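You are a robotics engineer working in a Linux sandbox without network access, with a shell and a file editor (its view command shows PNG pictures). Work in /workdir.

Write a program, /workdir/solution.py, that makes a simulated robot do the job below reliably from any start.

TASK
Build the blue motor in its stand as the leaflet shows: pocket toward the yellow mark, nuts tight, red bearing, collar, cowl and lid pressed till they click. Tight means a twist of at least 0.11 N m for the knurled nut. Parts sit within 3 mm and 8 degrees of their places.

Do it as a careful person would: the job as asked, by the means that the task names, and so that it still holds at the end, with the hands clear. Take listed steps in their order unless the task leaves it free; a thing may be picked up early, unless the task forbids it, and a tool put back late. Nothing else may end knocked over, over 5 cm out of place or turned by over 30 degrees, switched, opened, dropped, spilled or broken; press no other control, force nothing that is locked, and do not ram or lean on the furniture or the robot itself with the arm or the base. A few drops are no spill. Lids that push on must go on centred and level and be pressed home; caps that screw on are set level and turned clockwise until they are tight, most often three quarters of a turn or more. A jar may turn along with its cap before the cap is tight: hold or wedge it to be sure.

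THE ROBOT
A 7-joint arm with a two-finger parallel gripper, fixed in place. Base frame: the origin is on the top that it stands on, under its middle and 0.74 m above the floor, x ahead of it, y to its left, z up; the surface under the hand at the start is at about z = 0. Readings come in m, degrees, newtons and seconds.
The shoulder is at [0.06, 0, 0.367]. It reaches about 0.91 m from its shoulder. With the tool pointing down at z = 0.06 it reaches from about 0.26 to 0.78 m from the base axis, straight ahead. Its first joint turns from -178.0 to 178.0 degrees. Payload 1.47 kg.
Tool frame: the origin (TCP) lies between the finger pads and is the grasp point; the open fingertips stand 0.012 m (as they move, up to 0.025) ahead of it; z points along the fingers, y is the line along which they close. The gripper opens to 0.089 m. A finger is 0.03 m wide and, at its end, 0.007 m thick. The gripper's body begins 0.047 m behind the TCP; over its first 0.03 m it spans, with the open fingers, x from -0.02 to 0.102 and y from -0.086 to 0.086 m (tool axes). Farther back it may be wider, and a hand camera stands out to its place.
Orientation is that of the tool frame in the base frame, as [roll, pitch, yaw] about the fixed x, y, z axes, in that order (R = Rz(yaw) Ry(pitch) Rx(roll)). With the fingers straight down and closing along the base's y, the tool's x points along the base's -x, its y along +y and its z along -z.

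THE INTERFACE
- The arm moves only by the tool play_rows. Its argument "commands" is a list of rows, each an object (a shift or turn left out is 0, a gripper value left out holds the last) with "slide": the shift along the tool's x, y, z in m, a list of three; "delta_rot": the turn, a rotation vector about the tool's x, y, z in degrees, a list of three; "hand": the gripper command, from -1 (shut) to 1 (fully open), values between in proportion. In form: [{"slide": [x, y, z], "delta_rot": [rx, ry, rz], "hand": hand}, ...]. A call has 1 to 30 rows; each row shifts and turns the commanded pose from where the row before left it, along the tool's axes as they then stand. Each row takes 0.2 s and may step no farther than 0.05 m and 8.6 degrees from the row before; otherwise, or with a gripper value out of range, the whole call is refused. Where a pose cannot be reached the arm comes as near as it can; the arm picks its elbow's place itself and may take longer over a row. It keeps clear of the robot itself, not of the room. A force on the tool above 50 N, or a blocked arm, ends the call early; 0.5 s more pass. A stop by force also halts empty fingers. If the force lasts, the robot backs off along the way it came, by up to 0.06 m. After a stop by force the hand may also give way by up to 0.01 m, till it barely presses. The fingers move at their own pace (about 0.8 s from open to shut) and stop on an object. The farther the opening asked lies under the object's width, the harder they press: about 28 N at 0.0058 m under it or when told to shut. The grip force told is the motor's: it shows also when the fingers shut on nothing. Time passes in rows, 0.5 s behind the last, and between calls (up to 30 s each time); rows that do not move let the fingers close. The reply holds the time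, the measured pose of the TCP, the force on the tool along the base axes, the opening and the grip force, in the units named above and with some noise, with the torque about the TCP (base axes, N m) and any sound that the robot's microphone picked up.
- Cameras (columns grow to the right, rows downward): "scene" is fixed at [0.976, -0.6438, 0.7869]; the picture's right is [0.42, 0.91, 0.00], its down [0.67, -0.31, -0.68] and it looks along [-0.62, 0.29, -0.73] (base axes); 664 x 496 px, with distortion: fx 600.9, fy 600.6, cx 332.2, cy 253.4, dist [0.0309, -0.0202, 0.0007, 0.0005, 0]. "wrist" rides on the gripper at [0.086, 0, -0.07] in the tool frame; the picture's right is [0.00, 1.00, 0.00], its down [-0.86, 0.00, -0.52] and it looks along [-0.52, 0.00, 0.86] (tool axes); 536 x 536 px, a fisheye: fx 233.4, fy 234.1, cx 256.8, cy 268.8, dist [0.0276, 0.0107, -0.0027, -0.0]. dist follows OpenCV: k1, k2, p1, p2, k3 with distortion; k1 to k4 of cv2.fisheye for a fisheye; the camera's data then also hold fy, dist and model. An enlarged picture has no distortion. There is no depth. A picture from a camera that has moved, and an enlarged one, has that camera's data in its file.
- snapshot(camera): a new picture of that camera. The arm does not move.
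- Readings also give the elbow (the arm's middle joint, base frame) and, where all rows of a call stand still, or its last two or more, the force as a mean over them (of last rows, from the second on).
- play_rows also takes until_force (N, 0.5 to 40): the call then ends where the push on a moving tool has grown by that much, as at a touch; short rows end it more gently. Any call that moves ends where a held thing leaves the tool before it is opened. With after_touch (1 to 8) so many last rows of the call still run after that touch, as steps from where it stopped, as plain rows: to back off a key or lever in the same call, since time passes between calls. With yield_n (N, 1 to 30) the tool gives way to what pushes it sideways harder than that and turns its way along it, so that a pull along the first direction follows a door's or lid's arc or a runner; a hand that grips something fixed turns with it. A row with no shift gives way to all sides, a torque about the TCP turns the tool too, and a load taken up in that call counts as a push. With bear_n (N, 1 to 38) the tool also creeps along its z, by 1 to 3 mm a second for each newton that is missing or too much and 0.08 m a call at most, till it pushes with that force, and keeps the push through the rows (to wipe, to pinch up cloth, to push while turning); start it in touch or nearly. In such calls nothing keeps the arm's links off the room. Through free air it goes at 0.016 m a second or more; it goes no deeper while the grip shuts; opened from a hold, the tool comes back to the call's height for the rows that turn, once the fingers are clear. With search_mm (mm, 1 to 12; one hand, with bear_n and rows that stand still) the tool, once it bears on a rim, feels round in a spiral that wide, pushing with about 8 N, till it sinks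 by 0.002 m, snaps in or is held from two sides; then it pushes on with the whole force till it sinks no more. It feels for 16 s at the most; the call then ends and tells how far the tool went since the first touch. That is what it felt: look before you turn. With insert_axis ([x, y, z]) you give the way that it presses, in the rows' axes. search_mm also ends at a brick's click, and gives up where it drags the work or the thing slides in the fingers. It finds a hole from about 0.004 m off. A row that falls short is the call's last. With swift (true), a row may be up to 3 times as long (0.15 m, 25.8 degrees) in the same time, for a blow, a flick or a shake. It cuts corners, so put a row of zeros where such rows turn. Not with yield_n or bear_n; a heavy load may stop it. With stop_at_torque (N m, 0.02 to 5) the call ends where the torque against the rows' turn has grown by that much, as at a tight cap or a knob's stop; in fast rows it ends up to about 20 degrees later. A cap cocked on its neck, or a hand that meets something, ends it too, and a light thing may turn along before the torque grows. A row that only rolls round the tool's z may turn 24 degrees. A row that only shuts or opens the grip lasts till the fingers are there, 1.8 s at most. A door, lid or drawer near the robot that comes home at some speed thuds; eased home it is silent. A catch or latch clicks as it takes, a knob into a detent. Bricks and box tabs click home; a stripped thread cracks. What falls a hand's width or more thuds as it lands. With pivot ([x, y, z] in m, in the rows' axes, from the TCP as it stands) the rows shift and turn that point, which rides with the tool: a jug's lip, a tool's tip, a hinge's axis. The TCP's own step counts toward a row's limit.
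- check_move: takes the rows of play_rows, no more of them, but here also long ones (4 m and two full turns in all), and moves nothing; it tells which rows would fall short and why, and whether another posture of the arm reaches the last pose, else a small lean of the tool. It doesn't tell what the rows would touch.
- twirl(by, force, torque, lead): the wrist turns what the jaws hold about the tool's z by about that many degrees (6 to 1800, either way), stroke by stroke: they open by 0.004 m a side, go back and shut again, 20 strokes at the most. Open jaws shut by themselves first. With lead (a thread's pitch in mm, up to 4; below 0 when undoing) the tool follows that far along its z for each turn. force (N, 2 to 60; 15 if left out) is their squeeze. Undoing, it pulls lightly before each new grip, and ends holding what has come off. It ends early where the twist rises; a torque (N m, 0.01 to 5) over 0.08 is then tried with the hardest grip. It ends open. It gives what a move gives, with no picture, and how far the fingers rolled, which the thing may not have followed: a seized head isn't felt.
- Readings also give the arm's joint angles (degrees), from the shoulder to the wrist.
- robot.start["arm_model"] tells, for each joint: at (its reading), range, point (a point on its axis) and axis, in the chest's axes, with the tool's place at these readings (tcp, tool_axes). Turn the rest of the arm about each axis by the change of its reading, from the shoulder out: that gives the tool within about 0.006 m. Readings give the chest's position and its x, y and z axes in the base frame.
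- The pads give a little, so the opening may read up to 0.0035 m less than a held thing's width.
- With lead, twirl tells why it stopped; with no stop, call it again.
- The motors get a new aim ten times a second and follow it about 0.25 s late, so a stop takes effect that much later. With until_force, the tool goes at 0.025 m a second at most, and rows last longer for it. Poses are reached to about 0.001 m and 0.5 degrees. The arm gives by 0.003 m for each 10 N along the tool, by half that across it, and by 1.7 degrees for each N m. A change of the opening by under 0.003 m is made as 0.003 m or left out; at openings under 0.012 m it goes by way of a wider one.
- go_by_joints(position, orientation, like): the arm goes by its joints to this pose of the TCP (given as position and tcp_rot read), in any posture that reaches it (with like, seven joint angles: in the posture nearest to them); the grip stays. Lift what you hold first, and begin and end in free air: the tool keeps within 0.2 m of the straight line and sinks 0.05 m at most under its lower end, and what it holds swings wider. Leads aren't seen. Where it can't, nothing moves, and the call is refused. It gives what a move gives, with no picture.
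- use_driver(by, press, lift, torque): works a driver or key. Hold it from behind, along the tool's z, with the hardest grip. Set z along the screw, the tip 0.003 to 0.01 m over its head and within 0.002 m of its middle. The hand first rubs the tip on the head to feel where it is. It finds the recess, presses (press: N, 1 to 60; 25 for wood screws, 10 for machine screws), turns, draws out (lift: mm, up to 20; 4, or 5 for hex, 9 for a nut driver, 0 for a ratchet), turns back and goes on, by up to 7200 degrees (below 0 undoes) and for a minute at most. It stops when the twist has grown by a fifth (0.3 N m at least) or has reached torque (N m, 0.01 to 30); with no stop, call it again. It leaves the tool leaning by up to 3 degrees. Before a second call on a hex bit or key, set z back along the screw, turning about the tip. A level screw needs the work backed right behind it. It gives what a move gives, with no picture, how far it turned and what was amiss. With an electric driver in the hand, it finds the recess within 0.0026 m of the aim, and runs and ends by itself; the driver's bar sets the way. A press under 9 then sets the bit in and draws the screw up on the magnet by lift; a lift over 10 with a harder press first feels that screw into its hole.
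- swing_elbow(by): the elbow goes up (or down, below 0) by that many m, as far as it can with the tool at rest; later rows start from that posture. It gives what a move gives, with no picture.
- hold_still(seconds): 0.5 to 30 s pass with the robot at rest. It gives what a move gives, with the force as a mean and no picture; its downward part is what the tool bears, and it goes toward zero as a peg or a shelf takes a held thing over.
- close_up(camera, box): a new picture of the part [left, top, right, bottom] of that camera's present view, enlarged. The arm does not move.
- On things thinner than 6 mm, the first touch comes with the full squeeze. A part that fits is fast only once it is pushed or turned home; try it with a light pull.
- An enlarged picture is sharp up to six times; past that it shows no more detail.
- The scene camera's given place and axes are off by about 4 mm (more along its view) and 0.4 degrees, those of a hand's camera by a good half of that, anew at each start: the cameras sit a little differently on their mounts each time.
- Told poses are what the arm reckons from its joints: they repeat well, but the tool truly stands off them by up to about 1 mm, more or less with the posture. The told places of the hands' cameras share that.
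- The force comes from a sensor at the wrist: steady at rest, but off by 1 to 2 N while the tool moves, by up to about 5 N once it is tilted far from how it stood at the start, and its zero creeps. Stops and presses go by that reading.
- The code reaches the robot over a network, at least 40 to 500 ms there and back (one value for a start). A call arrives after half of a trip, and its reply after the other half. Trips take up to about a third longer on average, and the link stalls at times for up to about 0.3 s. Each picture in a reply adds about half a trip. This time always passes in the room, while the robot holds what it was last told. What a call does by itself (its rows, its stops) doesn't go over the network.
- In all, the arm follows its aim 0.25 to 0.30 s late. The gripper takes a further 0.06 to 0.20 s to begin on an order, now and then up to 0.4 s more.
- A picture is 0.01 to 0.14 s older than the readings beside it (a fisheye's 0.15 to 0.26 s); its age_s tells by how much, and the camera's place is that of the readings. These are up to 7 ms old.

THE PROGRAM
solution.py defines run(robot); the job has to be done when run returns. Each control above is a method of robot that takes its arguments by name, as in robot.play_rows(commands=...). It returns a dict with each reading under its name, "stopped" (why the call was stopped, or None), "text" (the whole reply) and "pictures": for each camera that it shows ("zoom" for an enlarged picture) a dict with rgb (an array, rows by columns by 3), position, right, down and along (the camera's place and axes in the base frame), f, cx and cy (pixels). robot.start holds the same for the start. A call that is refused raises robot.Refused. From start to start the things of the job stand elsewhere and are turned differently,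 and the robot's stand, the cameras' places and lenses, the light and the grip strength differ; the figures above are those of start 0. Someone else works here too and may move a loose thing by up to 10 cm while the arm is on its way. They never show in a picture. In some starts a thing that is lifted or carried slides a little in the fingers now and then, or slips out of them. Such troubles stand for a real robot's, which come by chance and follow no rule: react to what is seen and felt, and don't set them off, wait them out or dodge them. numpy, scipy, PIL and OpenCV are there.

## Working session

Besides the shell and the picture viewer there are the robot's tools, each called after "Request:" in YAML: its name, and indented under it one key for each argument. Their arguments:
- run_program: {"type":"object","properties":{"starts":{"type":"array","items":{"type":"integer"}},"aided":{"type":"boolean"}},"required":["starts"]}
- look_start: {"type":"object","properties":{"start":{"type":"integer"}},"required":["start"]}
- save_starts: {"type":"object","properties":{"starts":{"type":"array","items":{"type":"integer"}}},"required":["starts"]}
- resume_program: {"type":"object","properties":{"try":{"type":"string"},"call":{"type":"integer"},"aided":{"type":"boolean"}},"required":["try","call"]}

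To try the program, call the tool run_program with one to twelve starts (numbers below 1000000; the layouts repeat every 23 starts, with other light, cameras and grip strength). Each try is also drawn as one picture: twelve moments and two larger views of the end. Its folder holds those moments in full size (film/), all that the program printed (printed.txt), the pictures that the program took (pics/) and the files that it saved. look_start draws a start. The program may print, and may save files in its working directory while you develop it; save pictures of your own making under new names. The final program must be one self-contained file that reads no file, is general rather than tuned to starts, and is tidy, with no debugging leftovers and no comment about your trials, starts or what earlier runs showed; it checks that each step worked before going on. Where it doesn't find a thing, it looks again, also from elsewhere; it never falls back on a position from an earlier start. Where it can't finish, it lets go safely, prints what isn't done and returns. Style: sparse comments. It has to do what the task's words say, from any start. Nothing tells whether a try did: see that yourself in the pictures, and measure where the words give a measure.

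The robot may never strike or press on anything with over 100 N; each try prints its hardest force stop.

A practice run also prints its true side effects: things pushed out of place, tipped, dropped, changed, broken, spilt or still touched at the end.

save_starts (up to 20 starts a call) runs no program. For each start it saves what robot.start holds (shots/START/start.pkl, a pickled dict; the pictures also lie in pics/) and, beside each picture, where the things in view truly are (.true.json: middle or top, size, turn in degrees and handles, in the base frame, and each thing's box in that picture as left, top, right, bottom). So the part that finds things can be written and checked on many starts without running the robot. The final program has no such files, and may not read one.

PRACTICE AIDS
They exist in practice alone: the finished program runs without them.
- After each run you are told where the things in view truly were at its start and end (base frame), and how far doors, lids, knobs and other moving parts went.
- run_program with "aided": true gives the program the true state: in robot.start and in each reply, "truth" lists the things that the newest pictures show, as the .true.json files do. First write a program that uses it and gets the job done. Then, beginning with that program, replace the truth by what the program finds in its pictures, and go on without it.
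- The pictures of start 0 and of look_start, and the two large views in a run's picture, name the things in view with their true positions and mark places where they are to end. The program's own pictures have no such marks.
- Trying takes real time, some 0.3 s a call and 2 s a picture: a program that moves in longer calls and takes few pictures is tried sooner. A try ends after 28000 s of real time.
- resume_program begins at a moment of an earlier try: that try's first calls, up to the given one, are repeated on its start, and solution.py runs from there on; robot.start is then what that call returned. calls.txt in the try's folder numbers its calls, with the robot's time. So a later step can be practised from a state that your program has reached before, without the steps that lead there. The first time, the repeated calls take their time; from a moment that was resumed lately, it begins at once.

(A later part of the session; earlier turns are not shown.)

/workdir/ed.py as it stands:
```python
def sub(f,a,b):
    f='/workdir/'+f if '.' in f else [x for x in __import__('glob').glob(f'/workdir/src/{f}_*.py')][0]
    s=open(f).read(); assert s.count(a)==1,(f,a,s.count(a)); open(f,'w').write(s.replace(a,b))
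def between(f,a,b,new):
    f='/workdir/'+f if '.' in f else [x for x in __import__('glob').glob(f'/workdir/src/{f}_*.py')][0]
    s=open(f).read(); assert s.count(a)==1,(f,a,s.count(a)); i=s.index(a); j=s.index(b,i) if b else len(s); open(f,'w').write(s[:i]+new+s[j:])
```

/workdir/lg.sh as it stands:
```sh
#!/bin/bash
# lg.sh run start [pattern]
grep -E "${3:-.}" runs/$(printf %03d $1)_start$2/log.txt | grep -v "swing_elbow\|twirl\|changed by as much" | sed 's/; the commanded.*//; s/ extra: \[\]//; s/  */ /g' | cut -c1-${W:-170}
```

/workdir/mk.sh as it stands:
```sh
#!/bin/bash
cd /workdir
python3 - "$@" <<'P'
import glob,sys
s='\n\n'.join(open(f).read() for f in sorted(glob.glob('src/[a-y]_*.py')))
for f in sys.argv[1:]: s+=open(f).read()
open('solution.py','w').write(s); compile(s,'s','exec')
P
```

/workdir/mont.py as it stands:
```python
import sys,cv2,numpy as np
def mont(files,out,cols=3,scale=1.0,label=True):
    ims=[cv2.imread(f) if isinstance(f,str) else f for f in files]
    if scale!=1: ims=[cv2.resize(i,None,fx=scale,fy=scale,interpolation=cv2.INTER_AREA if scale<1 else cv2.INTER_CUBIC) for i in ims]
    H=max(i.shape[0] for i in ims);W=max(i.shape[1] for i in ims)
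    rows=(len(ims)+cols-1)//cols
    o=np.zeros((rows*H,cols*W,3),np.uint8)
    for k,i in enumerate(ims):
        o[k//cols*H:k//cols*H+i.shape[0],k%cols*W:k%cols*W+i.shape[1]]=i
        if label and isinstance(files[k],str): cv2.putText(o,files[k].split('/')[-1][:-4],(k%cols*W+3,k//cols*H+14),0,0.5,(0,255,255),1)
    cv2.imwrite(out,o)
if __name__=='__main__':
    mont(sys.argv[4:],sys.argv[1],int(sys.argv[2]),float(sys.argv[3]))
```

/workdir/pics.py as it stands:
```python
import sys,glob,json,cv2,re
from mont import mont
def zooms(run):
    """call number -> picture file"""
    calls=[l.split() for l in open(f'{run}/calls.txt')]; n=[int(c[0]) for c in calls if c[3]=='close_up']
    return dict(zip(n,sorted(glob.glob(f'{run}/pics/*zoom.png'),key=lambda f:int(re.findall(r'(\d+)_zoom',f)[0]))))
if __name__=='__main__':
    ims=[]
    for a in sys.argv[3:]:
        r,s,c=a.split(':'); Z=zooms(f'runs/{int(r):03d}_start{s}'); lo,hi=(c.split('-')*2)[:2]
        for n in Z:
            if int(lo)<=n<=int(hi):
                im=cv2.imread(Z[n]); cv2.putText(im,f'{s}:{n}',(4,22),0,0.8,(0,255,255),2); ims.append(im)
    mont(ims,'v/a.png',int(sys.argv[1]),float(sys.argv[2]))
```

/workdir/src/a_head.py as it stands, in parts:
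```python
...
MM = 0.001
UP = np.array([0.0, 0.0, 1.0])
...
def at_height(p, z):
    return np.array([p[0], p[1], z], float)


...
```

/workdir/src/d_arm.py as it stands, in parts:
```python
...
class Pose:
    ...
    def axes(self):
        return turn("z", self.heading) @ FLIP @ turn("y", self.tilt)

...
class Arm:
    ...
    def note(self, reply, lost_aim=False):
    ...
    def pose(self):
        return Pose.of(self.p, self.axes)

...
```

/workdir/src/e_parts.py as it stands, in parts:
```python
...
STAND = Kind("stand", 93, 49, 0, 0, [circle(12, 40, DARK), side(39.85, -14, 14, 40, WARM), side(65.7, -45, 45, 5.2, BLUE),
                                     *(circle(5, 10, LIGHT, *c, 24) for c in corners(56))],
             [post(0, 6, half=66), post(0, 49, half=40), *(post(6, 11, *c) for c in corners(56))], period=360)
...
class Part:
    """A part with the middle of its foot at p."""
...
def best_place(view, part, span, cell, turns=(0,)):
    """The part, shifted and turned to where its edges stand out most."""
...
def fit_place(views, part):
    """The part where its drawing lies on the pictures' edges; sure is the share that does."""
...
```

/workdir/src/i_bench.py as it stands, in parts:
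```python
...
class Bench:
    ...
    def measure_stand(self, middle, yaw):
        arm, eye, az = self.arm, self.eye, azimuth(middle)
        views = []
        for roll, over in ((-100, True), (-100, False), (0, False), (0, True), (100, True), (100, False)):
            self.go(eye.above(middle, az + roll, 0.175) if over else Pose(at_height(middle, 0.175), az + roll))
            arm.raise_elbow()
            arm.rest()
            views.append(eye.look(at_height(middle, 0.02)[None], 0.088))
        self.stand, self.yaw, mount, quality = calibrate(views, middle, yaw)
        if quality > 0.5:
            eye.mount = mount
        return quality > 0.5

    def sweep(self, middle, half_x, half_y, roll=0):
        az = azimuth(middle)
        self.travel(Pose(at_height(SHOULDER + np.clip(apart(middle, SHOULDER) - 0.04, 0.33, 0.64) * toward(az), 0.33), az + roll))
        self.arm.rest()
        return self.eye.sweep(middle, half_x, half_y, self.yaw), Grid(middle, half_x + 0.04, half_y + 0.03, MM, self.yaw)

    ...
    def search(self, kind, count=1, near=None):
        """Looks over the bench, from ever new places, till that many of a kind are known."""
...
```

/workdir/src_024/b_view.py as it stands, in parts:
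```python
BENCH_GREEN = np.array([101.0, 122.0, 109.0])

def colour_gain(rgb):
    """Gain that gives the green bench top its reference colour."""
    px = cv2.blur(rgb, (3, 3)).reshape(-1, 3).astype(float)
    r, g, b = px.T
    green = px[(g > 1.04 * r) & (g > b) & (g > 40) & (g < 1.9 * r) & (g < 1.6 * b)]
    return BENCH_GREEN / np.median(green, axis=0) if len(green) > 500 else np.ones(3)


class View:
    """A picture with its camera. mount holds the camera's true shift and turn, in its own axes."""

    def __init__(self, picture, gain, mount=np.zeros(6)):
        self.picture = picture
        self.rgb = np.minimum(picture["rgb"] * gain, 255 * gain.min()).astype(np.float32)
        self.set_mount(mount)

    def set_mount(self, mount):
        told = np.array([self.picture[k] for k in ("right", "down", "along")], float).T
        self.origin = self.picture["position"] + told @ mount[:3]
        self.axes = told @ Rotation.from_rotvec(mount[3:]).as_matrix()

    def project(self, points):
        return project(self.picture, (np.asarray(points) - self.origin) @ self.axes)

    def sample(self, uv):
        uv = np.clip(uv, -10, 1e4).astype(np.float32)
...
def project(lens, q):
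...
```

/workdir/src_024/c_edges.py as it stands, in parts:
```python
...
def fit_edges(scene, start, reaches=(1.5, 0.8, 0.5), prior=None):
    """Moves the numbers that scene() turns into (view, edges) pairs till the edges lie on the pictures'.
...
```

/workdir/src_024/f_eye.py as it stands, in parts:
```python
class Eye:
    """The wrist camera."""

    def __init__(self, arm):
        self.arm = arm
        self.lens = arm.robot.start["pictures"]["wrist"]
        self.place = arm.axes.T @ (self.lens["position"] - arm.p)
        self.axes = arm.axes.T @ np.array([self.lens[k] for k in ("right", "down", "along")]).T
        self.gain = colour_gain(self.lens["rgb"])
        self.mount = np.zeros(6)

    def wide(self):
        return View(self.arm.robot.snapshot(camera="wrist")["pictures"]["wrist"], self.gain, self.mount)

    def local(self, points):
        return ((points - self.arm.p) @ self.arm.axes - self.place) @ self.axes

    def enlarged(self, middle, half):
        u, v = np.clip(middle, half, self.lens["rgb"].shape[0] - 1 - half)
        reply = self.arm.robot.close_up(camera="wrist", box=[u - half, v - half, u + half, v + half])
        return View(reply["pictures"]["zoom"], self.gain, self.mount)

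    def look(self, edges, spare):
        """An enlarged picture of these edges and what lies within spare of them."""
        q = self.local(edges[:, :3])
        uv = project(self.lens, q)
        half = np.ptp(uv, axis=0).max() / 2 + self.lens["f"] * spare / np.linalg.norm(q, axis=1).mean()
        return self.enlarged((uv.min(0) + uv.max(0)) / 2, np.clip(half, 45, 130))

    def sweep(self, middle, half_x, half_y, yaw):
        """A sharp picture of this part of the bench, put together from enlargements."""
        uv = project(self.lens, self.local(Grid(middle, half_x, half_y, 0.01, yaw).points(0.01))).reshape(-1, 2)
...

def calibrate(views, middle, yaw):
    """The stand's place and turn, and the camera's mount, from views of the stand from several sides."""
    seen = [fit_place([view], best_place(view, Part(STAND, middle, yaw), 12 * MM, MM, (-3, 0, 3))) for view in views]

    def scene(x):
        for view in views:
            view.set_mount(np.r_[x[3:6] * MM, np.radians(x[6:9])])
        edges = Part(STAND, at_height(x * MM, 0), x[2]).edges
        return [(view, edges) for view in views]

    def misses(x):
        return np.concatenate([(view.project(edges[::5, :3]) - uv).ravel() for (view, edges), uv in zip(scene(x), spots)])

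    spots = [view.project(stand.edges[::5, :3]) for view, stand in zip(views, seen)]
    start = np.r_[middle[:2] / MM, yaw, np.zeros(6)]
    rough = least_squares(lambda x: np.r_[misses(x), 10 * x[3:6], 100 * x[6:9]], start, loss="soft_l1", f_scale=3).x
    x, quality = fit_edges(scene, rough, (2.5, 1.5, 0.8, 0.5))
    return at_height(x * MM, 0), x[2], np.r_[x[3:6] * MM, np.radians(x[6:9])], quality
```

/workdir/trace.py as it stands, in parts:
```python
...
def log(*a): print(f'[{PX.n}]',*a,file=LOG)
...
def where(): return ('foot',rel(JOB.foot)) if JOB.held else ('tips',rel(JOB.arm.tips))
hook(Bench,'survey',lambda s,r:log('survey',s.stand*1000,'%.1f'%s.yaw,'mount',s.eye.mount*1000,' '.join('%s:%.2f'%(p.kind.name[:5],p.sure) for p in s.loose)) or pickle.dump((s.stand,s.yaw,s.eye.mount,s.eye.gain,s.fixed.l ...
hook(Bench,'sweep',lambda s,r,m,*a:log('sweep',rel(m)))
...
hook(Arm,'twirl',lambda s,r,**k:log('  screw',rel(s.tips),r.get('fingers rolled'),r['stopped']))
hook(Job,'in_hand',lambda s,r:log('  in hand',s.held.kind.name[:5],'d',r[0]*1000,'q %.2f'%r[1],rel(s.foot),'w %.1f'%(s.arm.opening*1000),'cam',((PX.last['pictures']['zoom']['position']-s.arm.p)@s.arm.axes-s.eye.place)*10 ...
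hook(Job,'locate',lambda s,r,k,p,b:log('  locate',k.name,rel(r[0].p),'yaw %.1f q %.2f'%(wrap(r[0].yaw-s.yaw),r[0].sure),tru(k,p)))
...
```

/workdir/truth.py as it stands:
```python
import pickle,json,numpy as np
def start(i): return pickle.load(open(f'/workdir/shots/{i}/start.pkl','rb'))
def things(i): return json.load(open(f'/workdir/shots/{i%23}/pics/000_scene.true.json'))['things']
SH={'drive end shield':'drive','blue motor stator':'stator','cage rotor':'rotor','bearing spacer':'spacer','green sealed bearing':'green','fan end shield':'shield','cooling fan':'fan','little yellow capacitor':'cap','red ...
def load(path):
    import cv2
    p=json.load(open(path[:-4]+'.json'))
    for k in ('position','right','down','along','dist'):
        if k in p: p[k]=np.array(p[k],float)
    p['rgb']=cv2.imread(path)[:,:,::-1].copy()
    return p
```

View /workdir/v/a.png

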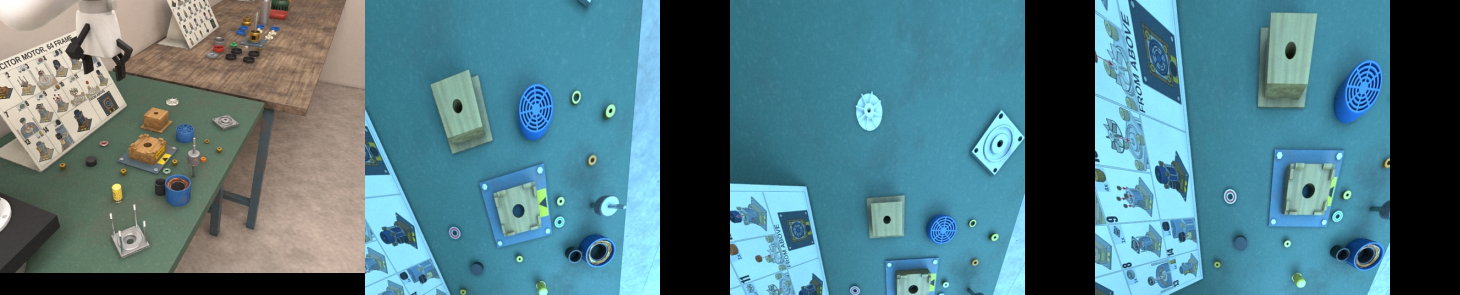

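```bash
cd /workdir && python3 - <<'P'
from ed import *
between('b','def colour_gain','    def project(self','''def colour_gain(rgb):
    """Gain that gives the bench top, the greenest large thing in a picture, its reference colour."""
    px = cv2.blur(rgb, (5, 5)).reshape(-1, 3).astype(float)
    px = px[px.min(1) > 20]
    greenness = np.log(px) @ [-1, 2, -1]
    return BENCH_GREEN / np.median(px[np.abs(greenness - np.percentile(greenness, 92)) < 0.1], axis=0)


def camera_axes(picture):
    return np.array([picture[k] for k in ("right", "down", "along")], float).T


class View:
    """A picture with its camera. error holds the shift and the turn from the camera's told pose to its true one."""

    def __init__(self, picture, gain, error=np.zeros((2, 3))):
        self.picture = picture
        self.rgb = np.minimum(picture["rgb"] * gain, 255 * gain.min()).astype(np.float32)
        self.correct(error)

    def correct(self, error):
        self.origin = self.picture["position"] + error[0]
        self.axes = Rotation.from_rotvec(error[1]).as_matrix() @ camera_axes(self.picture)

''')
between('f','class Eye:','    def local','''class Eye:
    """The wrist camera. Its told pose is off by mount, which rides with the hand, and by bias, which does not."""

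    def __init__(self, arm):
        self.arm = arm
        self.lens = arm.robot.start["pictures"]["wrist"]
        self.place = arm.axes.T @ (self.lens["position"] - arm.p)
        self.axes = arm.axes.T @ camera_axes(self.lens)
        self.gain = colour_gain(self.lens["rgb"])
        self.mount, self.bias = np.zeros((2, 2, 3))

    def view(self, picture):
        return View(picture, self.gain, self.mount @ self.arm.axes.T - self.bias)

    def wide(self):
        return self.view(self.arm.robot.snapshot(camera="wrist")["pictures"]["wrist"])

    def off_hand(self):
        """The shift and the turn from where the hand carries the camera to its told pose."""
        arm, picture = self.arm, self.wide().picture
        twist = Rotation.from_matrix(camera_axes(picture) @ (arm.axes @ self.axes).T)
        return np.array([picture["position"] - arm.p - arm.axes @ self.place, twist.as_rotvec()])

''')
sub('f','''        return View(reply["pictures"]["zoom"], self.gain, self.mount)''','''        return self.view(reply["pictures"]["zoom"])''')
between('f','def calibrate',None,'''def calibrate(shots, stand):
    """The stand's place and the camera's mount and bias, from views of it with the hand's axes and Eye.off_hand."""
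    views, hands, offs = zip(*shots)
    terms = np.vstack([np.hstack([hand, np.eye(3)[:, :2]]) for hand in hands])
    bias = np.linalg.lstsq(terms, np.hstack(offs).T, rcond=None)[0][3:].T @ np.eye(2, 3)
    seen = [fit_place([view], best_place(view, stand, 12 * MM, MM, (-3, 0, 3))) for view in views]
    spots = [view.project(part.edges[::5, :3]) for view, part in zip(views, seen)]

    def scene(x):
        for view, hand in zip(views, hands):
            view.correct(x[3:].reshape(2, 3) * MM @ hand.T - bias)
        edges = Part(STAND, at_height(x * MM, 0), x[2]).edges
        return [(view, edges) for view in views]

    def misses(x):
        return np.concatenate([(view.project(edges[::5, :3]) - uv).ravel() for (view, edges), uv in zip(scene(x), spots)])

    start = np.r_[stand.p[:2] / MM, stand.yaw, np.zeros(6)]
    rough = least_squares(lambda x: np.r_[misses(x), 6 * x[3:]], start, loss="soft_l1", f_scale=3).x
    x, quality = fit_edges(scene, rough, (2.5, 1.5, 0.8, 0.5))
    return Part(STAND, at_height(x * MM, 0), x[2], quality), x[3:].reshape(2, 3) * MM, bias
''')
sub('i','''        views = []
''','''        shots = []
''')
between('i','            views.append(eye.look','    def sweep','''            shots.append((eye.look(at_height(middle, 0.02)[None], 0.088), arm.axes, eye.off_hand()))
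        stand, mount, bias = calibrate(shots, Part(STAND, middle, yaw))
        if stand.sure > 0.5:
            self.stand, self.yaw, eye.mount, eye.bias = stand.p, stand.yaw, mount, bias
        return stand.sure > 0.5

''')
sub('trace.py',"s.eye.mount*1000,","s.eye.mount.ravel()*1000,s.eye.bias.ravel()*1000,'gain',s.eye.gain.round(2).tolist(),")
sub('trace.py',"s.eye.mount,s.eye.gain","(s.eye.mount,s.eye.bias),s.eye.gain")
sub('trace.py',"'cam',((PX.last['pictures']['zoom']['position']-s.arm.p)@s.arm.axes-s.eye.place)*1000,","")
P
cat > t23.py <<'P'
from dev import *
def old(rgb):
    px = cv2.blur(rgb, (3, 3)).reshape(-1, 3).astype(float)
    r, g, b = px.T
    green = px[(g > 1.04 * r) & (g > b) & (g > 40) & (g < 1.9 * r) & (g < 1.6 * b)]
    return BENCH_GREEN / np.median(green, axis=0) if len(green) > 500 else np.ones(3)
G=[]
for f in sorted(glob.glob('shots/*/pics/*.png')+glob.glob('runs/0[23][0-9]_*/pics/000_*.png')+glob.glob('runs/0[23][0-9]_*/pics/00[3-6]_wrist.png')):
    rgb=cv2.imread(f)[...,::-1]; a,b=old(rgb),colour_gain(rgb); G.append((np.abs(np.log(a/b)).max(),f,a,b))
print(len(G))
for g in sorted(G,key=lambda g:-g[0])[:14]: print('%.2f'%g[0],*g[1:])
B=np.array([g[3] for g in G if 'wrist' in g[1]]); print(np.percentile(B[:,0]/B[:,2],[0,5,25,50,75,95,100]),np.percentile(B[:,1],[0,5,50,95,100]))
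for s in (56,25,31,35,26,19):
    stand,yaw,gain,D=pickle.load(open(f'runs/030_start{s}/cam.pkl','rb')); D=D[-6:]
    pl=D[0][1].T@(D[0][3]['position']-D[0][0]); ax=D[0][1].T@camera_axes(D[0][3])
    shots=[(View(d[4],gain),d[1],np.array([d[3]['position']-d[0]-d[1]@pl,Rotation.from_matrix(camera_axes(d[3])@(d[1]@ax).T).as_rotvec()])) for d in D]
    st,m,b=calibrate(shots,Part(STAND,stand+[0.004,-0.005,0],yaw+2)); print(s,(st.p-stand)*1000,st.sure,m.ravel()*1000,b.ravel()*1000)
P
python3 t23.py
```

```text
191
0.78 runs/030_start55/pics/006_wrist.png [0.682 0.635 0.634] [1.485 0.884 0.686]
0.71 runs/027_start55/pics/000_wrist.png [0.871 0.792 0.768] [1.772 1.034 0.807]
0.71 runs/030_start55/pics/000_wrist.png [0.871 0.792 0.768] [1.772 1.034 0.807]
0.19 shots/10/pics/000_wrist.png [1.074 1.    1.   ] [1.295 1.151 1.185]
0.08 runs/024_start7/pics/004_wrist.png [0.927 0.984 1.028] [1.    1.043 1.112]
0.08 runs/027_start61/pics/004_wrist.png [0.971 0.953 0.908] [1.041 1.008 0.982]
0.07 runs/023_start0/pics/004_wrist.png [1.031 1.034 1.028] [1.11 1.08 1.09]
0.07 runs/030_start26/pics/006_wrist.png [0.927 0.946 0.973] [0.99  0.984 1.038]
0.06 runs/024_start8/pics/000_wrist.png [1.174 1.22  1.253] [1.247 1.271 1.313]
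0.06 shots/8/pics/000_wrist.png [1.174 1.22  1.253] [1.247 1.271 1.313]
0.06 runs/024_start4/pics/000_wrist.png [1.161 1.208 1.253] [1.232 1.245 1.298]
0.06 runs/027_start4/pics/000_wrist.png [1.161 1.208 1.253] [1.232 1.245 1.298]
0.06 shots/4/pics/000_wrist.png [1.161 1.208 1.253] [1.232 1.245 1.298]
0.06 runs/024_start13/pics/004_wrist.png [1.041 1.043 1.038] [1.098 1.089 1.101]
[0.845 0.909 0.949 0.975 1.02  1.171 2.195] [0.709 0.881 1.08  1.264 1.544]
56 [0.78  1.292 0.   ] 0.8484477124183006 [-1.07  -0.398  1.244  2.609  1.09  -0.243] [-0.659 -1.173  0.    -0.48   0.489  0.   ]
25 [-0.982  1.3    0.   ] 0.806781045751634 [-2.284 -0.747 -0.626 -1.549 -1.735  2.233] [ 0.937 -1.05   0.    -1.037 -0.182  0.   ]
31 [0.031 0.963 0.   ] 0.7908496732026143 [-1.308 -0.959  3.731  0.604 -1.853  0.728] [-0.062 -0.988  0.     0.1   -0.131  0.   ]
35 [-1.05  -0.739  0.   ] 0.8700980392156863 [-1.831  0.512 -0.359 -0.7   -2.016  1.509] [1.07  0.593 0.    0.603 0.085 0.   ]
26 [-1.018  1.627  0.   ] 0.8590686274509803 [-1.173 -0.433 -2.173 -1.266  2.423 -6.418] [ 1.106 -1.07   0.    -2.31   0.328  0.   ]
19 [-0.954  1.023  0.   ] 0.8455882352941176 [ 0.252  3.435  3.091 -1.51  -3.84   4.508] [ 1.278 -0.841  0.    -0.742  1.34   0.   ]
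```

```bash
cd /workdir && python3 - <<'P'
from ed import *
sub('b','''    return BENCH_GREEN / np.median(px[np.abs(greenness - np.percentile(greenness, 92)) < 0.1], axis=0)
''','''    r, g, b = (px * BENCH_GREEN / np.median(px[np.abs(greenness - np.percentile(greenness, 92)) < 0.1], axis=0)).T
    return BENCH_GREEN / np.median(px[(g > 1.07 * r) & (g > b) & (g > 40) & (g < 1.9 * r) & (g < 1.6 * b)], axis=0)
''')
P
python3 t23.py | head -12
```

```text
191
0.75 runs/030_start55/pics/006_wrist.png [0.682 0.635 0.634] [1.443 0.865 0.665]
0.68 runs/027_start55/pics/000_wrist.png [0.871 0.792 0.768] [1.712 1.008 0.779]
0.68 runs/030_start55/pics/000_wrist.png [0.871 0.792 0.768] [1.712 1.008 0.779]
0.15 shots/10/pics/000_wrist.png [1.074 1.    1.   ] [1.247 1.119 1.135]
0.10 runs/023_start3/pics/004_wrist.png [1.202 1.109 1.028] [1.086 1.025 0.932]
0.10 runs/024_start3/pics/004_wrist.png [1.202 1.109 1.028] [1.086 1.025 0.932]
0.10 runs/027_start3/pics/004_wrist.png [1.202 1.109 1.028] [1.086 1.025 0.932]
0.04 shots/12/pics/000_wrist.png [1.161 1.061 1.028] [1.202 1.08  1.058]
0.03 runs/023_start6/pics/000_scene.png [1.086 1.208 1.282] [1.052 1.196 1.253]
0.03 runs/024_start6/pics/000_scene.png [1.086 1.208 1.282] [1.052 1.196 1.253]
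0.03 shots/6/pics/000_scene.png [1.086 1.208 1.282] [1.052 1.196 1.253]
```

Request:
save_starts:
  starts: [100,101,102,103,104,105,106,107,108,109,110,111,112,113,114,115,116,117,118,119]

```text
shots/100: start.pkl, pics/000_scene.true.json, pics/000_wrist.true.json
shots/101: start.pkl, pics/000_scene.true.json, pics/000_wrist.true.json
shots/102: start.pkl, pics/000_scene.true.json, pics/000_wrist.true.json
shots/103: start.pkl, pics/000_scene.true.json, pics/000_wrist.true.json
shots/104: start.pkl, pics/000_scene.true.json, pics/000_wrist.true.json
shots/105: start.pkl, pics/000_scene.true.json, pics/000_wrist.true.json
shots/106: start.pkl, pics/000_scene.true.json, pics/000_wrist.true.json
shots/107: start.pkl, pics/000_scene.true.json, pics/000_wrist.true.json
shots/108: start.pkl, pics/000_scene.true.json, pics/000_wrist.true.json
shots/109: start.pkl, pics/000_scene.true.json, pics/000_wrist.true.json
shots/110: start.pkl, pics/000_scene.true.json, pics/000_wrist.true.json
shots/111: start.pkl, pics/000_scene.true.json, pics/000_wrist.true.json
shots/112: start.pkl, pics/000_scene.true.json, pics/000_wrist.true.json
shots/113: start.pkl, pics/000_scene.true.json, pics/000_wrist.true.json
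shots/114: start.pkl, pics/000_scene.true.json, pics/000_wrist.true.json
shots/115: start.pkl, pics/000_scene.true.json, pics/000_wrist.true.json
shots/116: start.pkl, pics/000_scene.true.json, pics/000_wrist.true.json
shots/117: start.pkl, pics/000_scene.true.json, pics/000_wrist.true.json
shots/118: start.pkl, pics/000_scene.true.json, pics/000_wrist.true.json
shots/119: start.pkl, pics/000_scene.true.json, pics/000_wrist.true.json
```

Request:
save_starts:
  starts: [120,121,122,123,124,125,126,127,128,129,130,131,132,133,134,135,136,137,138,139]

```text
shots/120: start.pkl, pics/000_scene.true.json, pics/000_wrist.true.json
shots/121: start.pkl, pics/000_scene.true.json, pics/000_wrist.true.json
shots/122: start.pkl, pics/000_scene.true.json, pics/000_wrist.true.json
shots/123: start.pkl, pics/000_scene.true.json, pics/000_wrist.true.json
shots/124: start.pkl, pics/000_scene.true.json, pics/000_wrist.true.json
shots/125: start.pkl, pics/000_scene.true.json, pics/000_wrist.true.json
shots/126: start.pkl, pics/000_scene.true.json, pics/000_wrist.true.json
shots/127: start.pkl, pics/000_scene.true.json, pics/000_wrist.true.json
shots/128: start.pkl, pics/000_scene.true.json, pics/000_wrist.true.json
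shots/129: start.pkl, pics/000_scene.true.json, pics/000_wrist.true.json
shots/130: start.pkl, pics/000_scene.true.json, pics/000_wrist.true.json
shots/131: start.pkl, pics/000_scene.true.json, pics/000_wrist.true.json
shots/132: start.pkl, pics/000_scene.true.json, pics/000_wrist.true.json
shots/133: start.pkl, pics/000_scene.true.json, pics/000_wrist.true.json
shots/134: start.pkl, pics/000_scene.true.json, pics/000_wrist.true.json
shots/135: start.pkl, pics/000_scene.true.json, pics/000_wrist.true.json
shots/136: start.pkl, pics/000_scene.true.json, pics/000_wrist.true.json
shots/137: start.pkl, pics/000_scene.true.json, pics/000_wrist.true.json
shots/138: start.pkl, pics/000_scene.true.json, pics/000_wrist.true.json
shots/139: start.pkl, pics/000_scene.true.json, pics/000_wrist.true.json
```

Request:
save_starts:
  starts: [140,141,142,143,144,145,146,147,148,149,150,151,152,153,154,155,156,157,158,159]

```text
shots/140: start.pkl, pics/000_scene.true.json, pics/000_wrist.true.json
shots/141: start.pkl, pics/000_scene.true.json, pics/000_wrist.true.json
shots/142: start.pkl, pics/000_scene.true.json, pics/000_wrist.true.json
shots/143: start.pkl, pics/000_scene.true.json, pics/000_wrist.true.json
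shots/144: start.pkl, pics/000_scene.true.json, pics/000_wrist.true.json
shots/145: start.pkl, pics/000_scene.true.json, pics/000_wrist.true.json
shots/146: start.pkl, pics/000_scene.true.json, pics/000_wrist.true.json
shots/147: start.pkl, pics/000_scene.true.json, pics/000_wrist.true.json
shots/148: start.pkl, pics/000_scene.true.json, pics/000_wrist.true.json
shots/149: start.pkl, pics/000_scene.true.json, pics/000_wrist.true.json
shots/150: start.pkl, pics/000_scene.true.json, pics/000_wrist.true.json
shots/151: start.pkl, pics/000_scene.true.json, pics/000_wrist.true.json
shots/152: start.pkl, pics/000_scene.true.json, pics/000_wrist.true.json
shots/153: start.pkl, pics/000_scene.true.json, pics/000_wrist.true.json
shots/154: start.pkl, pics/000_scene.true.json, pics/000_wrist.true.json
shots/155: start.pkl, pics/000_scene.true.json, pics/000_wrist.true.json
shots/156: start.pkl, pics/000_scene.true.json, pics/000_wrist.true.json
shots/157: start.pkl, pics/000_scene.true.json, pics/000_wrist.true.json
shots/158: start.pkl, pics/000_scene.true.json, pics/000_wrist.true.json
shots/159: start.pkl, pics/000_scene.true.json, pics/000_wrist.true.json
```

```bash
cd /workdir && cat > t24.py <<'P'
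from dev import *
R=[]
for i in sorted(int(x.split('/')[1]) for x in glob.glob('shots/*')):
    s=pickle.load(open(f'shots/{i}/start.pkl','rb')); p=s['pictures']['wrist']; rgb=p['rgb']; g=colour_gain(rgb)
    y=cv2.cvtColor(rgb,cv2.COLOR_RGB2GRAY).astype(np.float32); c=y[100:436,100:436]
    noise=np.median(np.abs(c-cv2.medianBlur(c,3)))+np.percentile(np.abs(c-cv2.blur(c,(3,3))),40); sharp=np.percentile(np.abs(cv2.Laplacian(cv2.GaussianBlur(c,(0,0),.7),cv2.CV_32F)),99.5)/np.percentile(np.abs(cv2.Laplacian(cv2.GaussianBlur(c,(0,0),2),cv2.CV_32F)),99.5)
    R.append((i,np.log(g[0]/g[2]),np.log(g[1]**2/g[0]/g[2]),g[1],noise*g[1],sharp,(rgb.max(2)>=254).mean(),p['f'],rgb,g))
pick=[]
for k,n in enumerate(['r/b','green','gain','noise','sharp','clip','f'],1):
    S=sorted(R,key=lambda r:r[k]); print(n,[(r[0],round(float(r[k]),2)) for r in S[:4]],'%.2f'%S[len(S)//2][k],[(r[0],round(float(r[k]),2)) for r in S[-4:]])
    pick+= {1:[S[0],S[-1],S[-2]],2:[S[0],S[-1]],3:[S[0],S[-1]],4:[S[-1]],5:[S[0]],6:[S[-1]],7:[]}[k]
ims=[]
for r in pick:
    im=r[8][:,:,::-1].copy(); cv2.putText(im,str(r[0]),(5,40),0,1.5,(0,255,255),3); ims.append(im)
mont(ims,'v/a.png',5,0.5)
P
python3 t24.py
```

```text
r/b [(42, -0.18), (23, -0.17), (131, -0.12), (126, -0.12)] -0.03 [(114, 0.12), (12, 0.13), (34, 0.14), (3, 0.15)]
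green [(10, -0.12), (33, -0.1), (12, -0.09), (158, -0.08)] -0.01 [(41, 0.05), (42, 0.05), (30, 0.05), (100, 0.09)]
gain [(24, 0.71), (6, 0.84), (123, 0.88), (112, 0.91)] 1.09 [(142, 1.28), (36, 1.3), (137, 1.3), (11, 1.51)]
noise [(37, 0.5), (141, 0.51), (16, 0.51), (153, 0.53)] 1.92 [(104, 2.6), (15, 2.64), (11, 2.68), (127, 2.71)]
sharp [(9, 2.78), (118, 2.85), (7, 2.88), (117, 2.93)] 4.34 [(11, 5.61), (4, 5.7), (32, 5.74), (39, 5.87)]
clip [(4, 0.0), (5, 0.0), (36, 0.0), (37, 0.0)] 0.00 [(153, 0.07), (131, 0.07), (112, 0.15), (24, 0.16)]
f [(0, 233.4), (1, 233.4), (2, 233.4), (3, 233.4)] 233.40 [(156, 233.4), (157, 233.4), (158, 233.4), (159, 233.4)]
```

View /workdir/v/a.png

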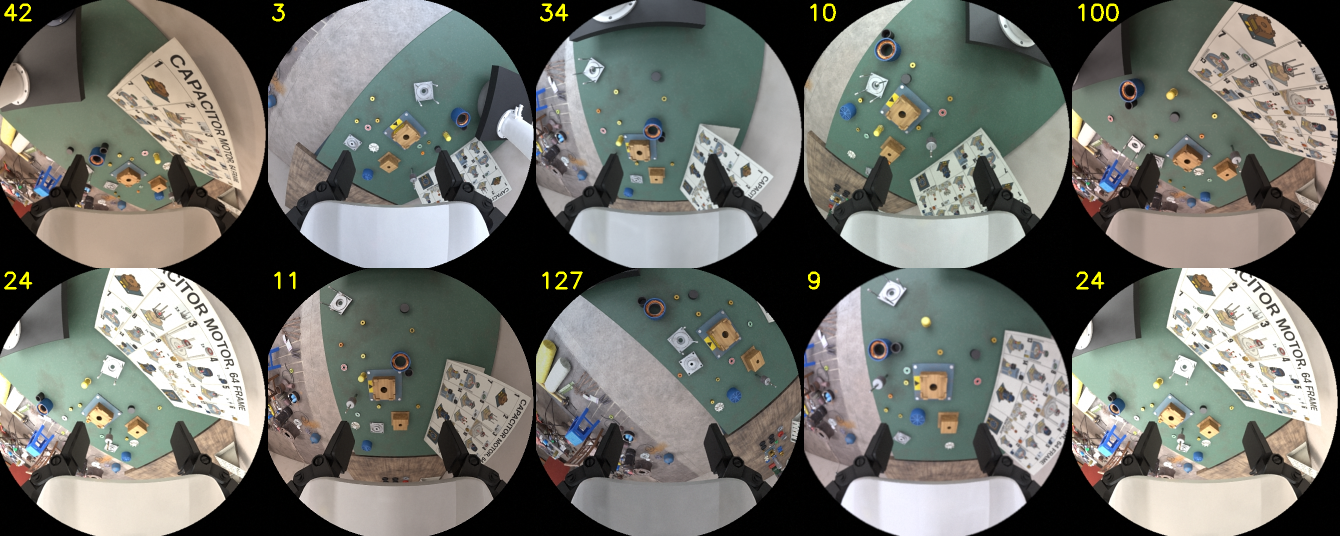

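```bash
cd /workdir && W=150 ./lg.sh 27 56 | awk '/DONE stator/,/DONE knurled/' | grep -v "measure\|lift" | head -40; W=150 ./lg.sh 27 56 | awk '/DONE cowl/,0' | head -14; python3 pics.py 4 0.5 27:56:212-222 27:56:238-248 27:56:266-272 27:56:318-335
```

```text
[186] DONE stator t 287 shaft 
[203] in hand rotor d [ 0.3 1.3 -0. ] q 0.60 [ 1.2 -0.4 133.8] w 7.6 cam [-0.3 2.8 0. ] TRUE [ 0.8 -0.2 198. ] z[0.134, 0.262] tilt0 yaw-52.0
[206] bear 8 yield_n foot [ 1. -0.3 10. ] w 7.6 [-0.75, 0.48, 1.84]
[211] locate rotor [ 0.3 -0.5 10. ] yaw 0.0 q 0.89 TRUE [-0.7 1.2 74. ] z[0.01, 0.138] tilt0 yaw-52.0
[211] DONE rotor t 328 shaft [ 0.2 -0.5 0. ]
[229] in hand space d [-1.3 1.9 0. ] q 0.68 [ 1.1 0.1 153.4] w 14.8 cam [-0.4 2.9 -0.2] TRUE [ -0.7 -0.2 157. ] z[0.153, 0.16] tilt0 yaw81.0
[234] bear 5 yield_n foot [ 1.2 -0.7 92. ] w 14.8 [-0.17, -0.17, 0.85]
[239] locate spacer [ 0.7 -0.1 90. ] yaw 0.0 q 1.00 TRUE [-0.7 1.2 94. ] z[0.09, 0.097] tilt0 yaw79.0
[239] DONE spacer t 371 shaft [ 0.3 -0.3 0. ]
[257] in hand green d [-0.5 1.6 -0. ] q 0.77 [ 0. -0.1 153.4] w 21.6 cam [-0.7 2.8 -0.1] TRUE [ -1.4 -0.9 157. ] z[0.153, 0.16] tilt0 yaw78.0
[265] bear 5 yield_n foot [ 1.6 -0.4 97.1] w 21.6 [-0.35, -0.04, 1.06]
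[270] locate green bearing [ 0.8 -0.6 97. ] yaw 0.0 q 0.79 TRUE [ 0.1 0.5 101. ] z[0.097, 0.104] tilt0 yaw78.0
[270] DONE green bearing t 414 shaft [ 0.3 -0.3 0. ]
[289] set_down [239.6 -45.1 0. ]
[310] in hand fan e d [1.8 2.9 0. ] q 0.40 [ 0.4 -0.6 152.7] w 64.0 cam [-0.3 3. -0.5] TRUE [ -1.4 -0.9 157. ] z[0.148, 0.167] tilt1 yaw45.0
[314] bear 8 yield_n foot [ 1.4 -0.6 100. ] w 64.0 [-1.59, 0.29, 4.05]
[315] bear 8 search_mm foot [-0.5 0.4 99.6] w 64.0 [-0.61, 0.3, 6.85]
[316] bear 8 yield_n foot [-0.7 0.4 99.6] w 64.0 [-2.1, -2.78, 6.96]
[323] bear 8 yield_n foot [ 0.6 -0.1 99.6] w 64.0 [-0.81, 0.8, 3.96]
[324] bear 8 search_mm foot [ 2. -1.6 98.8] w 64.0 [0.0, 1.3, 6.75]
[325] bear 8 yield_n foot [ 1.8 -1.5 98.8] w 64.0 [1.53, 3.54, 6.67]
[330] locate fan end shield [ 0.7 -1.5 96. ] yaw 0.2 q 0.91 TRUE [ -0.7 -0.2 105. ] z[0.096, 0.113] tilt0 yaw45.0
[330] DONE fan end shield t 541 shaft [ 0.6 -0.8 0. ]
[348] in hand knurl d [-1. 1.8 0. ] q 1.00 [ 26.8 25.9 153. ] w 16.0 cam [-0.5 3. -0.5] TRUE [ 25.6 25.9 160. ] z[0.153, 0.167] tilt1 yaw-28.0
[351] bear 4 yield_n foot [ 27.5 26. 111.7] w 16.0 [-0.72, 0.55, 2.23]
[358] screw [ 26.8 27.7 113.6] 1100.0 None
[361] screw [ 25.6 28.7 113.6] 1080.0 None
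[364] screw [ 27.6 26.5 115.8] 21.0 the twist at the wrist rose to the torque asked for
[367] screw [ 27. 25.8 114.9] 7.0 the twist at the wrist rose to the torque asked for
[379] bear 4 yield_n tips [ 27.1 25.7 121.2] w 0.0 [-0.99, 0.57, 2.95]
[380] DONE knurled nut t 769 shaft [ 0.6 -0.8 0. ]
[668] DONE cowl t 1652 shaft [ 0.5 -0.3 0. ]
[673] measure capacitor [120.1 -26.1 0. ] 1.00 TRUE [118.8 -25.2 22. ] z[0.0, 0.044] tilt0 yaw146.0
[682] lift capacitor [120.1 -26.1 0. ] cost 0.0 tilt 0 roll 0 w 21.6 [ 0.1 0. 57.7] 
[685] in hand capac d [ 1.6 -0.1 -0. ] q 0.78 [ 0.1 -49.9 158.7] w 21.6 cam [ 0.5 1.2 -0.2] TRUE [ -0.7 -49.7 180. ] z[0.158, 0.203] tilt0 yaw61.0
[690] bear 5 yield_n foot [ 1.1 -49.9 83.2] w 21.6 [-0.58, 0.62, 4.66]
[691] * play_rows {'bear_n': 8, 'search_mm': 3} mean force: [-0.27, 0.3, 5.95] | the tool went since the first touch: [-0.0026, 0.0053, -0.0301] | sto
[691] bear 8 search_mm foot [ -5. -46.7 52.8] w 21.6 [-0.27, 0.3, 5.95]
[692] bear 5 yield_n foot [ -4.9 -46.8 52.8] w 21.6 [-0.92, 1.68, 4.18]
[697] locate capacitor [ -4.8 -48.6 53. ] yaw 0.2 q 1.00 TRUE [ -5.7 -47.6 75. ] z[0.053, 0.097] tilt0 yaw60.0
[697] DONE capacitor t 1702 shaft [ 0.5 -0.3 0. ]
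[703] measure lid [-118.7 -16.3 0. ] 1.00 TRUE [-120.2 -14.9 9. ] z[0.0, 0.018] tilt0 yaw160.0
[712] lift lid [-118.5 -16.6 0. ] cost 0.5 tilt 0 roll -30 w 30.0 [-0.3 0. 31.7] 
[715] in hand lid d [-0.5 -0.1 0. ] q 0.97 [ -4.7 -49.2 158.2] w 30.0 cam [ 0.6 1.2 -0.5] TRUE [ -5.7 -47.6 167. ] z[0.158, 0.176] tilt0 yaw108.0
[722] bear 5 yield_n foot [ -4.7 -48.6 84.3] w 30.0 [-0.79, 1.12, 2.87]
```

```bash
cd /workdir && python3 - <<'P'
import re,glob,collections,numpy as np
S=collections.defaultdict(list); T=[]
for f in glob.glob('runs/027_start*/log.txt'):
    k=0; seq=[]
    for l in open(f):
        m=re.search(r'screw \[(.*?)\] (\S+) (.*)',l)
        if m: S[k].append(float(m[1].split()[2])); k+=1; seq.append(m[2].split('.')[0]+('' if m[3]=='None' else 'T' if 'torque asked' in m[3] else '?'+m[3][:90]))
        elif 'bear 4' in l and k: T.append(' '.join(seq)+' top '+re.search(r'tips \[(.*?)\]',l)[1].split()[2]); k=0; seq=[]
for k,v in S.items(): print(k,len(v),np.percentile(v,[0,10,50,90,100]))
print('; '.join(T))
P
grep -h "bear\|press" runs/027_start*/log.txt | grep -E "snap" | sed "s/.*'bear_n': \([0-9]*\).*/\1/" | sort -n | uniq -c | tr '\n' ';'; grep -c "search_mm foot" runs/027_start*/log.txt | tr '\n' ' '
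```

```text
0 40 [112.4  112.89 113.65 115.14 118.2 ]
1 40 [112.2  112.5  113.6  115.01 116.2 ]
2 40 [113.9  114.58 115.05 115.81 116.2 ]
3 20 [114.1  114.69 115.1  115.62 115.9 ]
1090 1110 45T 2T top 121.; 1100 1010?it turns too hard, or the strokes slip, at about 0.13 N m 94T top 120.9; 1090 1080T 43T top 121.; 1130 1030T 1T top 120.9; 1060 1080 183T 48T top 121.3; 1070 1070 38T 20T top 121.1; 1060 1080 65T 1T top 121.2; 1070 1080 61T 2T top 121.3; 1070 1120 17T 2T top 120.7; 1120 1007T 2T top 120.6; 1070 1080 49T 2T top 120.6; 1080 1082T 52T top 120.7; 1090 1080 69T 2T top 121.1; 1090 900 140?it turns too hard, or the strokes slip, at about 0.14 N m 17T top 121.; 1080 1060 439T 11T top 120.9; 1100 1040T 43T top 121.1; 1080 1120 183T 1T top 121.1; 1130 1007T 1T top 121.3; 1090 1109T 1T top 121.2; 1130 1030T 225T top 121.; 1080 1120 2T 1T top 121.1; 1130 1032T 1T top 121.2; 1120 1030T 1T top 121.1; 1120 1040T 1T top 121.1; 1100 1080 45T 36T top 120.6; 1110 1040T 1T top 120.8; 1070 1080 82T 1T top 120.9; 1110 1029T 2T top 120.6; 1120 1046T 6T top 121.2; 1130 1039T 1T top 121.3; 1130 1028T 62T top 121.1; 1130 1035T 1T top 121.2; 1100 1080 21T 7T top 121.2; 1110 1006T 62T top 121.3; 1060 900 205T 48T top 121.2; 1100 1040T 17T top 121.2; 1020 1080 84T 1T top 121.; 1030 1080 84T 1T top 121.; 1020 1080 83T 1T top 121.; 1080 900 205T 1T top 120.8
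      7 8;      2 11;     10 20;     18 25;      2 34;runs/027_start13/log.txt:3 runs/027_start14/log.txt:2 runs/027_start2/log.txt:2 runs/027_start22/log.txt:2 runs/027_start3/log.txt:3 runs/027_start4/log.txt:0 runs/027_start47/log.txt:4 runs/027_start55/log.txt:0 runs/027_start56/log.txt:5 runs/027_start58/log.txt:3 runs/027_start61/log.txt:2 runs/027_start74/log.txt:2 
```

```bash
cd /workdir && grep -h -B7 -A2 "'bear_n': 34" runs/027_start*/log.txt | cut -c1-130 | grep -v play_rows; for f in runs/027_start*/log.txt; do awk '/in hand/{k=$4} /search_mm foot/{print k}' $f; done | sort | uniq -c
```

```text
[554]   in hand colla d [ 0.2 -0.7  0. ] q 0.78 [  0.8   0.5 152.3] w 15.0 cam [-1.7 -1.8  0. ] TRUE [  2.5   0.6 156. ] z[0.152, 
[559]   bear 5 yield_n foot [  1.4   0.3 128.6] w 15.0 [-0.59, 0.0, 2.97]
[569]   bear 4 yield_n tips [  2.4   0.6 136.1] w 9.2 [-0.74, -0.4, 2.46]
[570]   bear 15 yield_n tips [  3.8  -0.2 135.5] w 8.2 [-4.12, 0.58, 14.42]
[571]   bear 20 yield_n tips [  4.1  -0.1 135.4] w 8.5 [-5.7, 0.55, 19.88]
[572]   bear 25 yield_n tips [  4.3  -0.2 135.3] w 8.5 [-7.57, 1.19, 24.49]
[573]   bear 30 yield_n tips [  4.5  -0.3 135.2] w 8.8 [-8.57, 2.08, 29.83]
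[574]   bear 34 yield_n tips [  4.8  -0.4 134.4] w 8.8 [-7.61, 2.14, 33.42]
[578]   locate collar [  0.3   0.6 127. ] yaw -0.3 q 0.75 TRUE [  2.5   0.6 131. ] z[0.127, 0.135] tilt0 yaw-59.0
--
[700]   in hand colla d [ 0.1 -1.4 -0. ] q 0.85 [  0.2   0.8 153.2] w 14.7 cam [ 1.5 -2.6 -0.1] TRUE [ -0.4   0.8 157. ] z[0.153, 
[707]   bear 5 yield_n foot [  0.1   0.3 128.6] w 14.7 [-0.53, 0.34, 2.94]
[716]   bear 4 yield_n tips [  0.7   0.3 136.3] w 9.2 [-0.56, 0.38, 2.54]
[717]   bear 15 yield_n tips [  2.2   0.6 136.3] w 8.0 [-4.69, -0.7, 14.28]
[718]   bear 20 yield_n tips [  2.5   0.4 136.2] w 8.4 [-6.98, -1.32, 19.69]
[719]   bear 25 yield_n tips [  2.7   0.5 136.1] w 8.4 [-8.46, -2.06, 24.5]
[720]   bear 30 yield_n tips [  3.    0.4 136. ] w 8.8 [-8.69, -2.03, 29.43]
[721]   bear 34 yield_n tips [  3.5   0.3 134.9] w 9.2 [-8.16, -2.03, 33.55]
[725]   locate collar [ -0.1  -0.2 127. ] yaw 0.2 q 0.72 TRUE [ -0.4  -1.2 131. ] z[0.127, 0.135] tilt0 yaw64.0
      4 capac
      4 colla
      1 cowl
      2 fan
     11 knurl
      6 lid
```

```bash
cd /workdir && grep -l "'bear_n': 34" runs/027_start*/log.txt; cat > exp7.py <<'P'


def run(robot):
    np.set_printoptions(precision=1,suppress=True)
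    a=Arm(robot); p0=a.tips
    for f in (10,15,18,21,24,27,30,34):
        if a.clicked: break
        F=np.array(a.reply['mean force'])*[1,1,0]
        rows=[{"slide":(a.axes.T@F*0.25*MM).tolist()}]+[{"slide":[0,0,0]}]*11
        r=a.note(robot.play_rows(commands=rows,bear_n=f),lost_aim=True)
        print(f,(a.tips-p0)*1000,r['mean force'],r['tcp_rot'],a.clicked)
P
./mk.sh exp7.py
```

```text
runs/027_start14/log.txt
runs/027_start2/log.txt
```

Request:
resume_program:
  try: "027_start14"
  call: 569

```text
start 14: the program ran to its end; ended at 1441 s after 8 calls; force stops 0; side effects: motor rotor is still touched; motor collar is still touched; picture: runs/034_start14/film.png
truly, at the start (base frame, m): drive end shield middle [0.328, -0.132, 0.04], turned -48.0 degrees; blue motor stator middle [0.11, -0.18, 0.025], turned 146.0 degrees; cage rotor middle [0.658, 0.011, 0.064], turned -19.0 degrees; bearing spacer middle [0.419, -0.244, 0.004], turned -42.0 degrees; green sealed bearing middle [0.227, -0.157, 0.004], turned 144.0 degrees; fan end shield middle [0.684, -0.296, 0.009], turned -176.0 degrees; cooling fan middle [0.678, -0.168, 0.006], turned 10.0 degrees; little yellow capacitor middle [0.192, -0.015, 0.022], turned 172.0 degrees; red sealed bearing middle [0.524, -0.03, 0.004], turned -108.0 degrees; knurled nut middle [0.288, -0.006, 0.007], turned 64.0 degrees; knurled nut middle [0.208, -0.243, 0.007], turned -171.0 degrees; knurled nut middle [0.379, -0.226, 0.007], turned -152.0 degrees; knurled nut middle [0.445, -0.285, 0.007], turned -94.0 degrees; fan collar middle [0.429, -0.321, 0.004], turned -103.0 degrees; blue fan cowl middle [0.825, -0.265, 0.018], turned 110.0 degrees; pocket lid middle [0.544, -0.23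, 0.009], turned -128.0 degrees
truly, at the end (base frame, m): drive end shield middle [0.45, -0.125, 0.08], turned -90.0 degrees; blue motor stator middle [0.45, -0.141, 0.074], turned -1.0 degrees; cage rotor middle [0.451, -0.125, 0.074], turned -21.0 degrees; fan end shield middle [0.451, -0.124, 0.105], turned 179.0 degrees; cooling fan middle [0.452, -0.125, 0.121], turned 25.0 degrees; little yellow capacitor middle [0.192, -0.015, 0.022], turned 172.0 degrees; knurled nut middle [0.424, -0.098, 0.114], turned 36.0 degrees; knurled nut middle [0.477, -0.151, 0.114], turned -143.0 degrees; knurled nut middle [0.477, -0.098, 0.114], turned -161.0 degrees; knurled nut middle [0.424, -0.151, 0.114], turned -77.0 degrees; fan collar middle [0.453, -0.125, 0.132], turned -60.0 degrees; blue fan cowl middle [0.825, -0.265, 0.018], turned 110.0 degrees; pocket lid middle [0.544, -0.23, 0.009], turned -128.0 degrees; rotor rest middle [0.61, -0.065, 0.024], turned 0.0 degrees; leaflet middle [0.413, 0.178, 0.133], turned -5.0 degrees
10 [ 0.6 -0.1 -0.2] [-2.01, 0.05, 9.91] [180.0, -0.5, -0.3] False
15 [ 1.3 -0.5  0.3] [-3.05, 0.59, 14.74] [180.0, -0.5, -0.3] False
18 [ 1.5 -0.7  0.2] [-3.14, 0.61, 18.22] [180.0, -0.7, -0.2] False
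21 [ 1.2 -1.   0.2] [-3.25, 1.28, 20.91] [180.0, -0.8, -0.2] False
24 [ 1.3 -1.   0.2] [-3.21, 0.97, 23.96] [179.9, -1.0, -0.2] False
27 [ 1.5 -0.6  0.2] [-3.39, 0.49, 27.0] [179.8, -1.1, -0.3] False
30 [ 1.4 -1.   0.1] [-4.09, 1.59, 30.15] [179.9, -1.1, -0.2] False
34 [ 1.5 -1.   0.1] [-4.41, 1.64, 33.65] [179.8, -1.3, -0.2] False
```

```bash
cd /workdir && cat > exp7.py <<'P'


def run(robot):
    np.set_printoptions(precision=1,suppress=True)
    a=Arm(robot); p0=a.tips
    for f in (10,15,18,21,24,27,30,34):
        if a.clicked: break
        F=np.array(a.reply['mean force'])*[1,1,0]
        level=np.degrees(np.cross(a.axes[:,2],-UP))
        rows=[{"slide":(a.axes.T@F*0.25*MM).tolist(),"delta_rot":(a.axes.T@level).tolist()}]+[{"slide":[0,0,0]}]*11
        r=a.note(robot.play_rows(commands=rows,bear_n=f,pivot=[0,0,0.024]),lost_aim=True)
        print(f,(a.tips-p0)*1000,r['mean force'],r['tcp_rot'],r['moment'],r['grip_width'],a.clicked)
P
./mk.sh exp7.py
```

```text
(no output)
```

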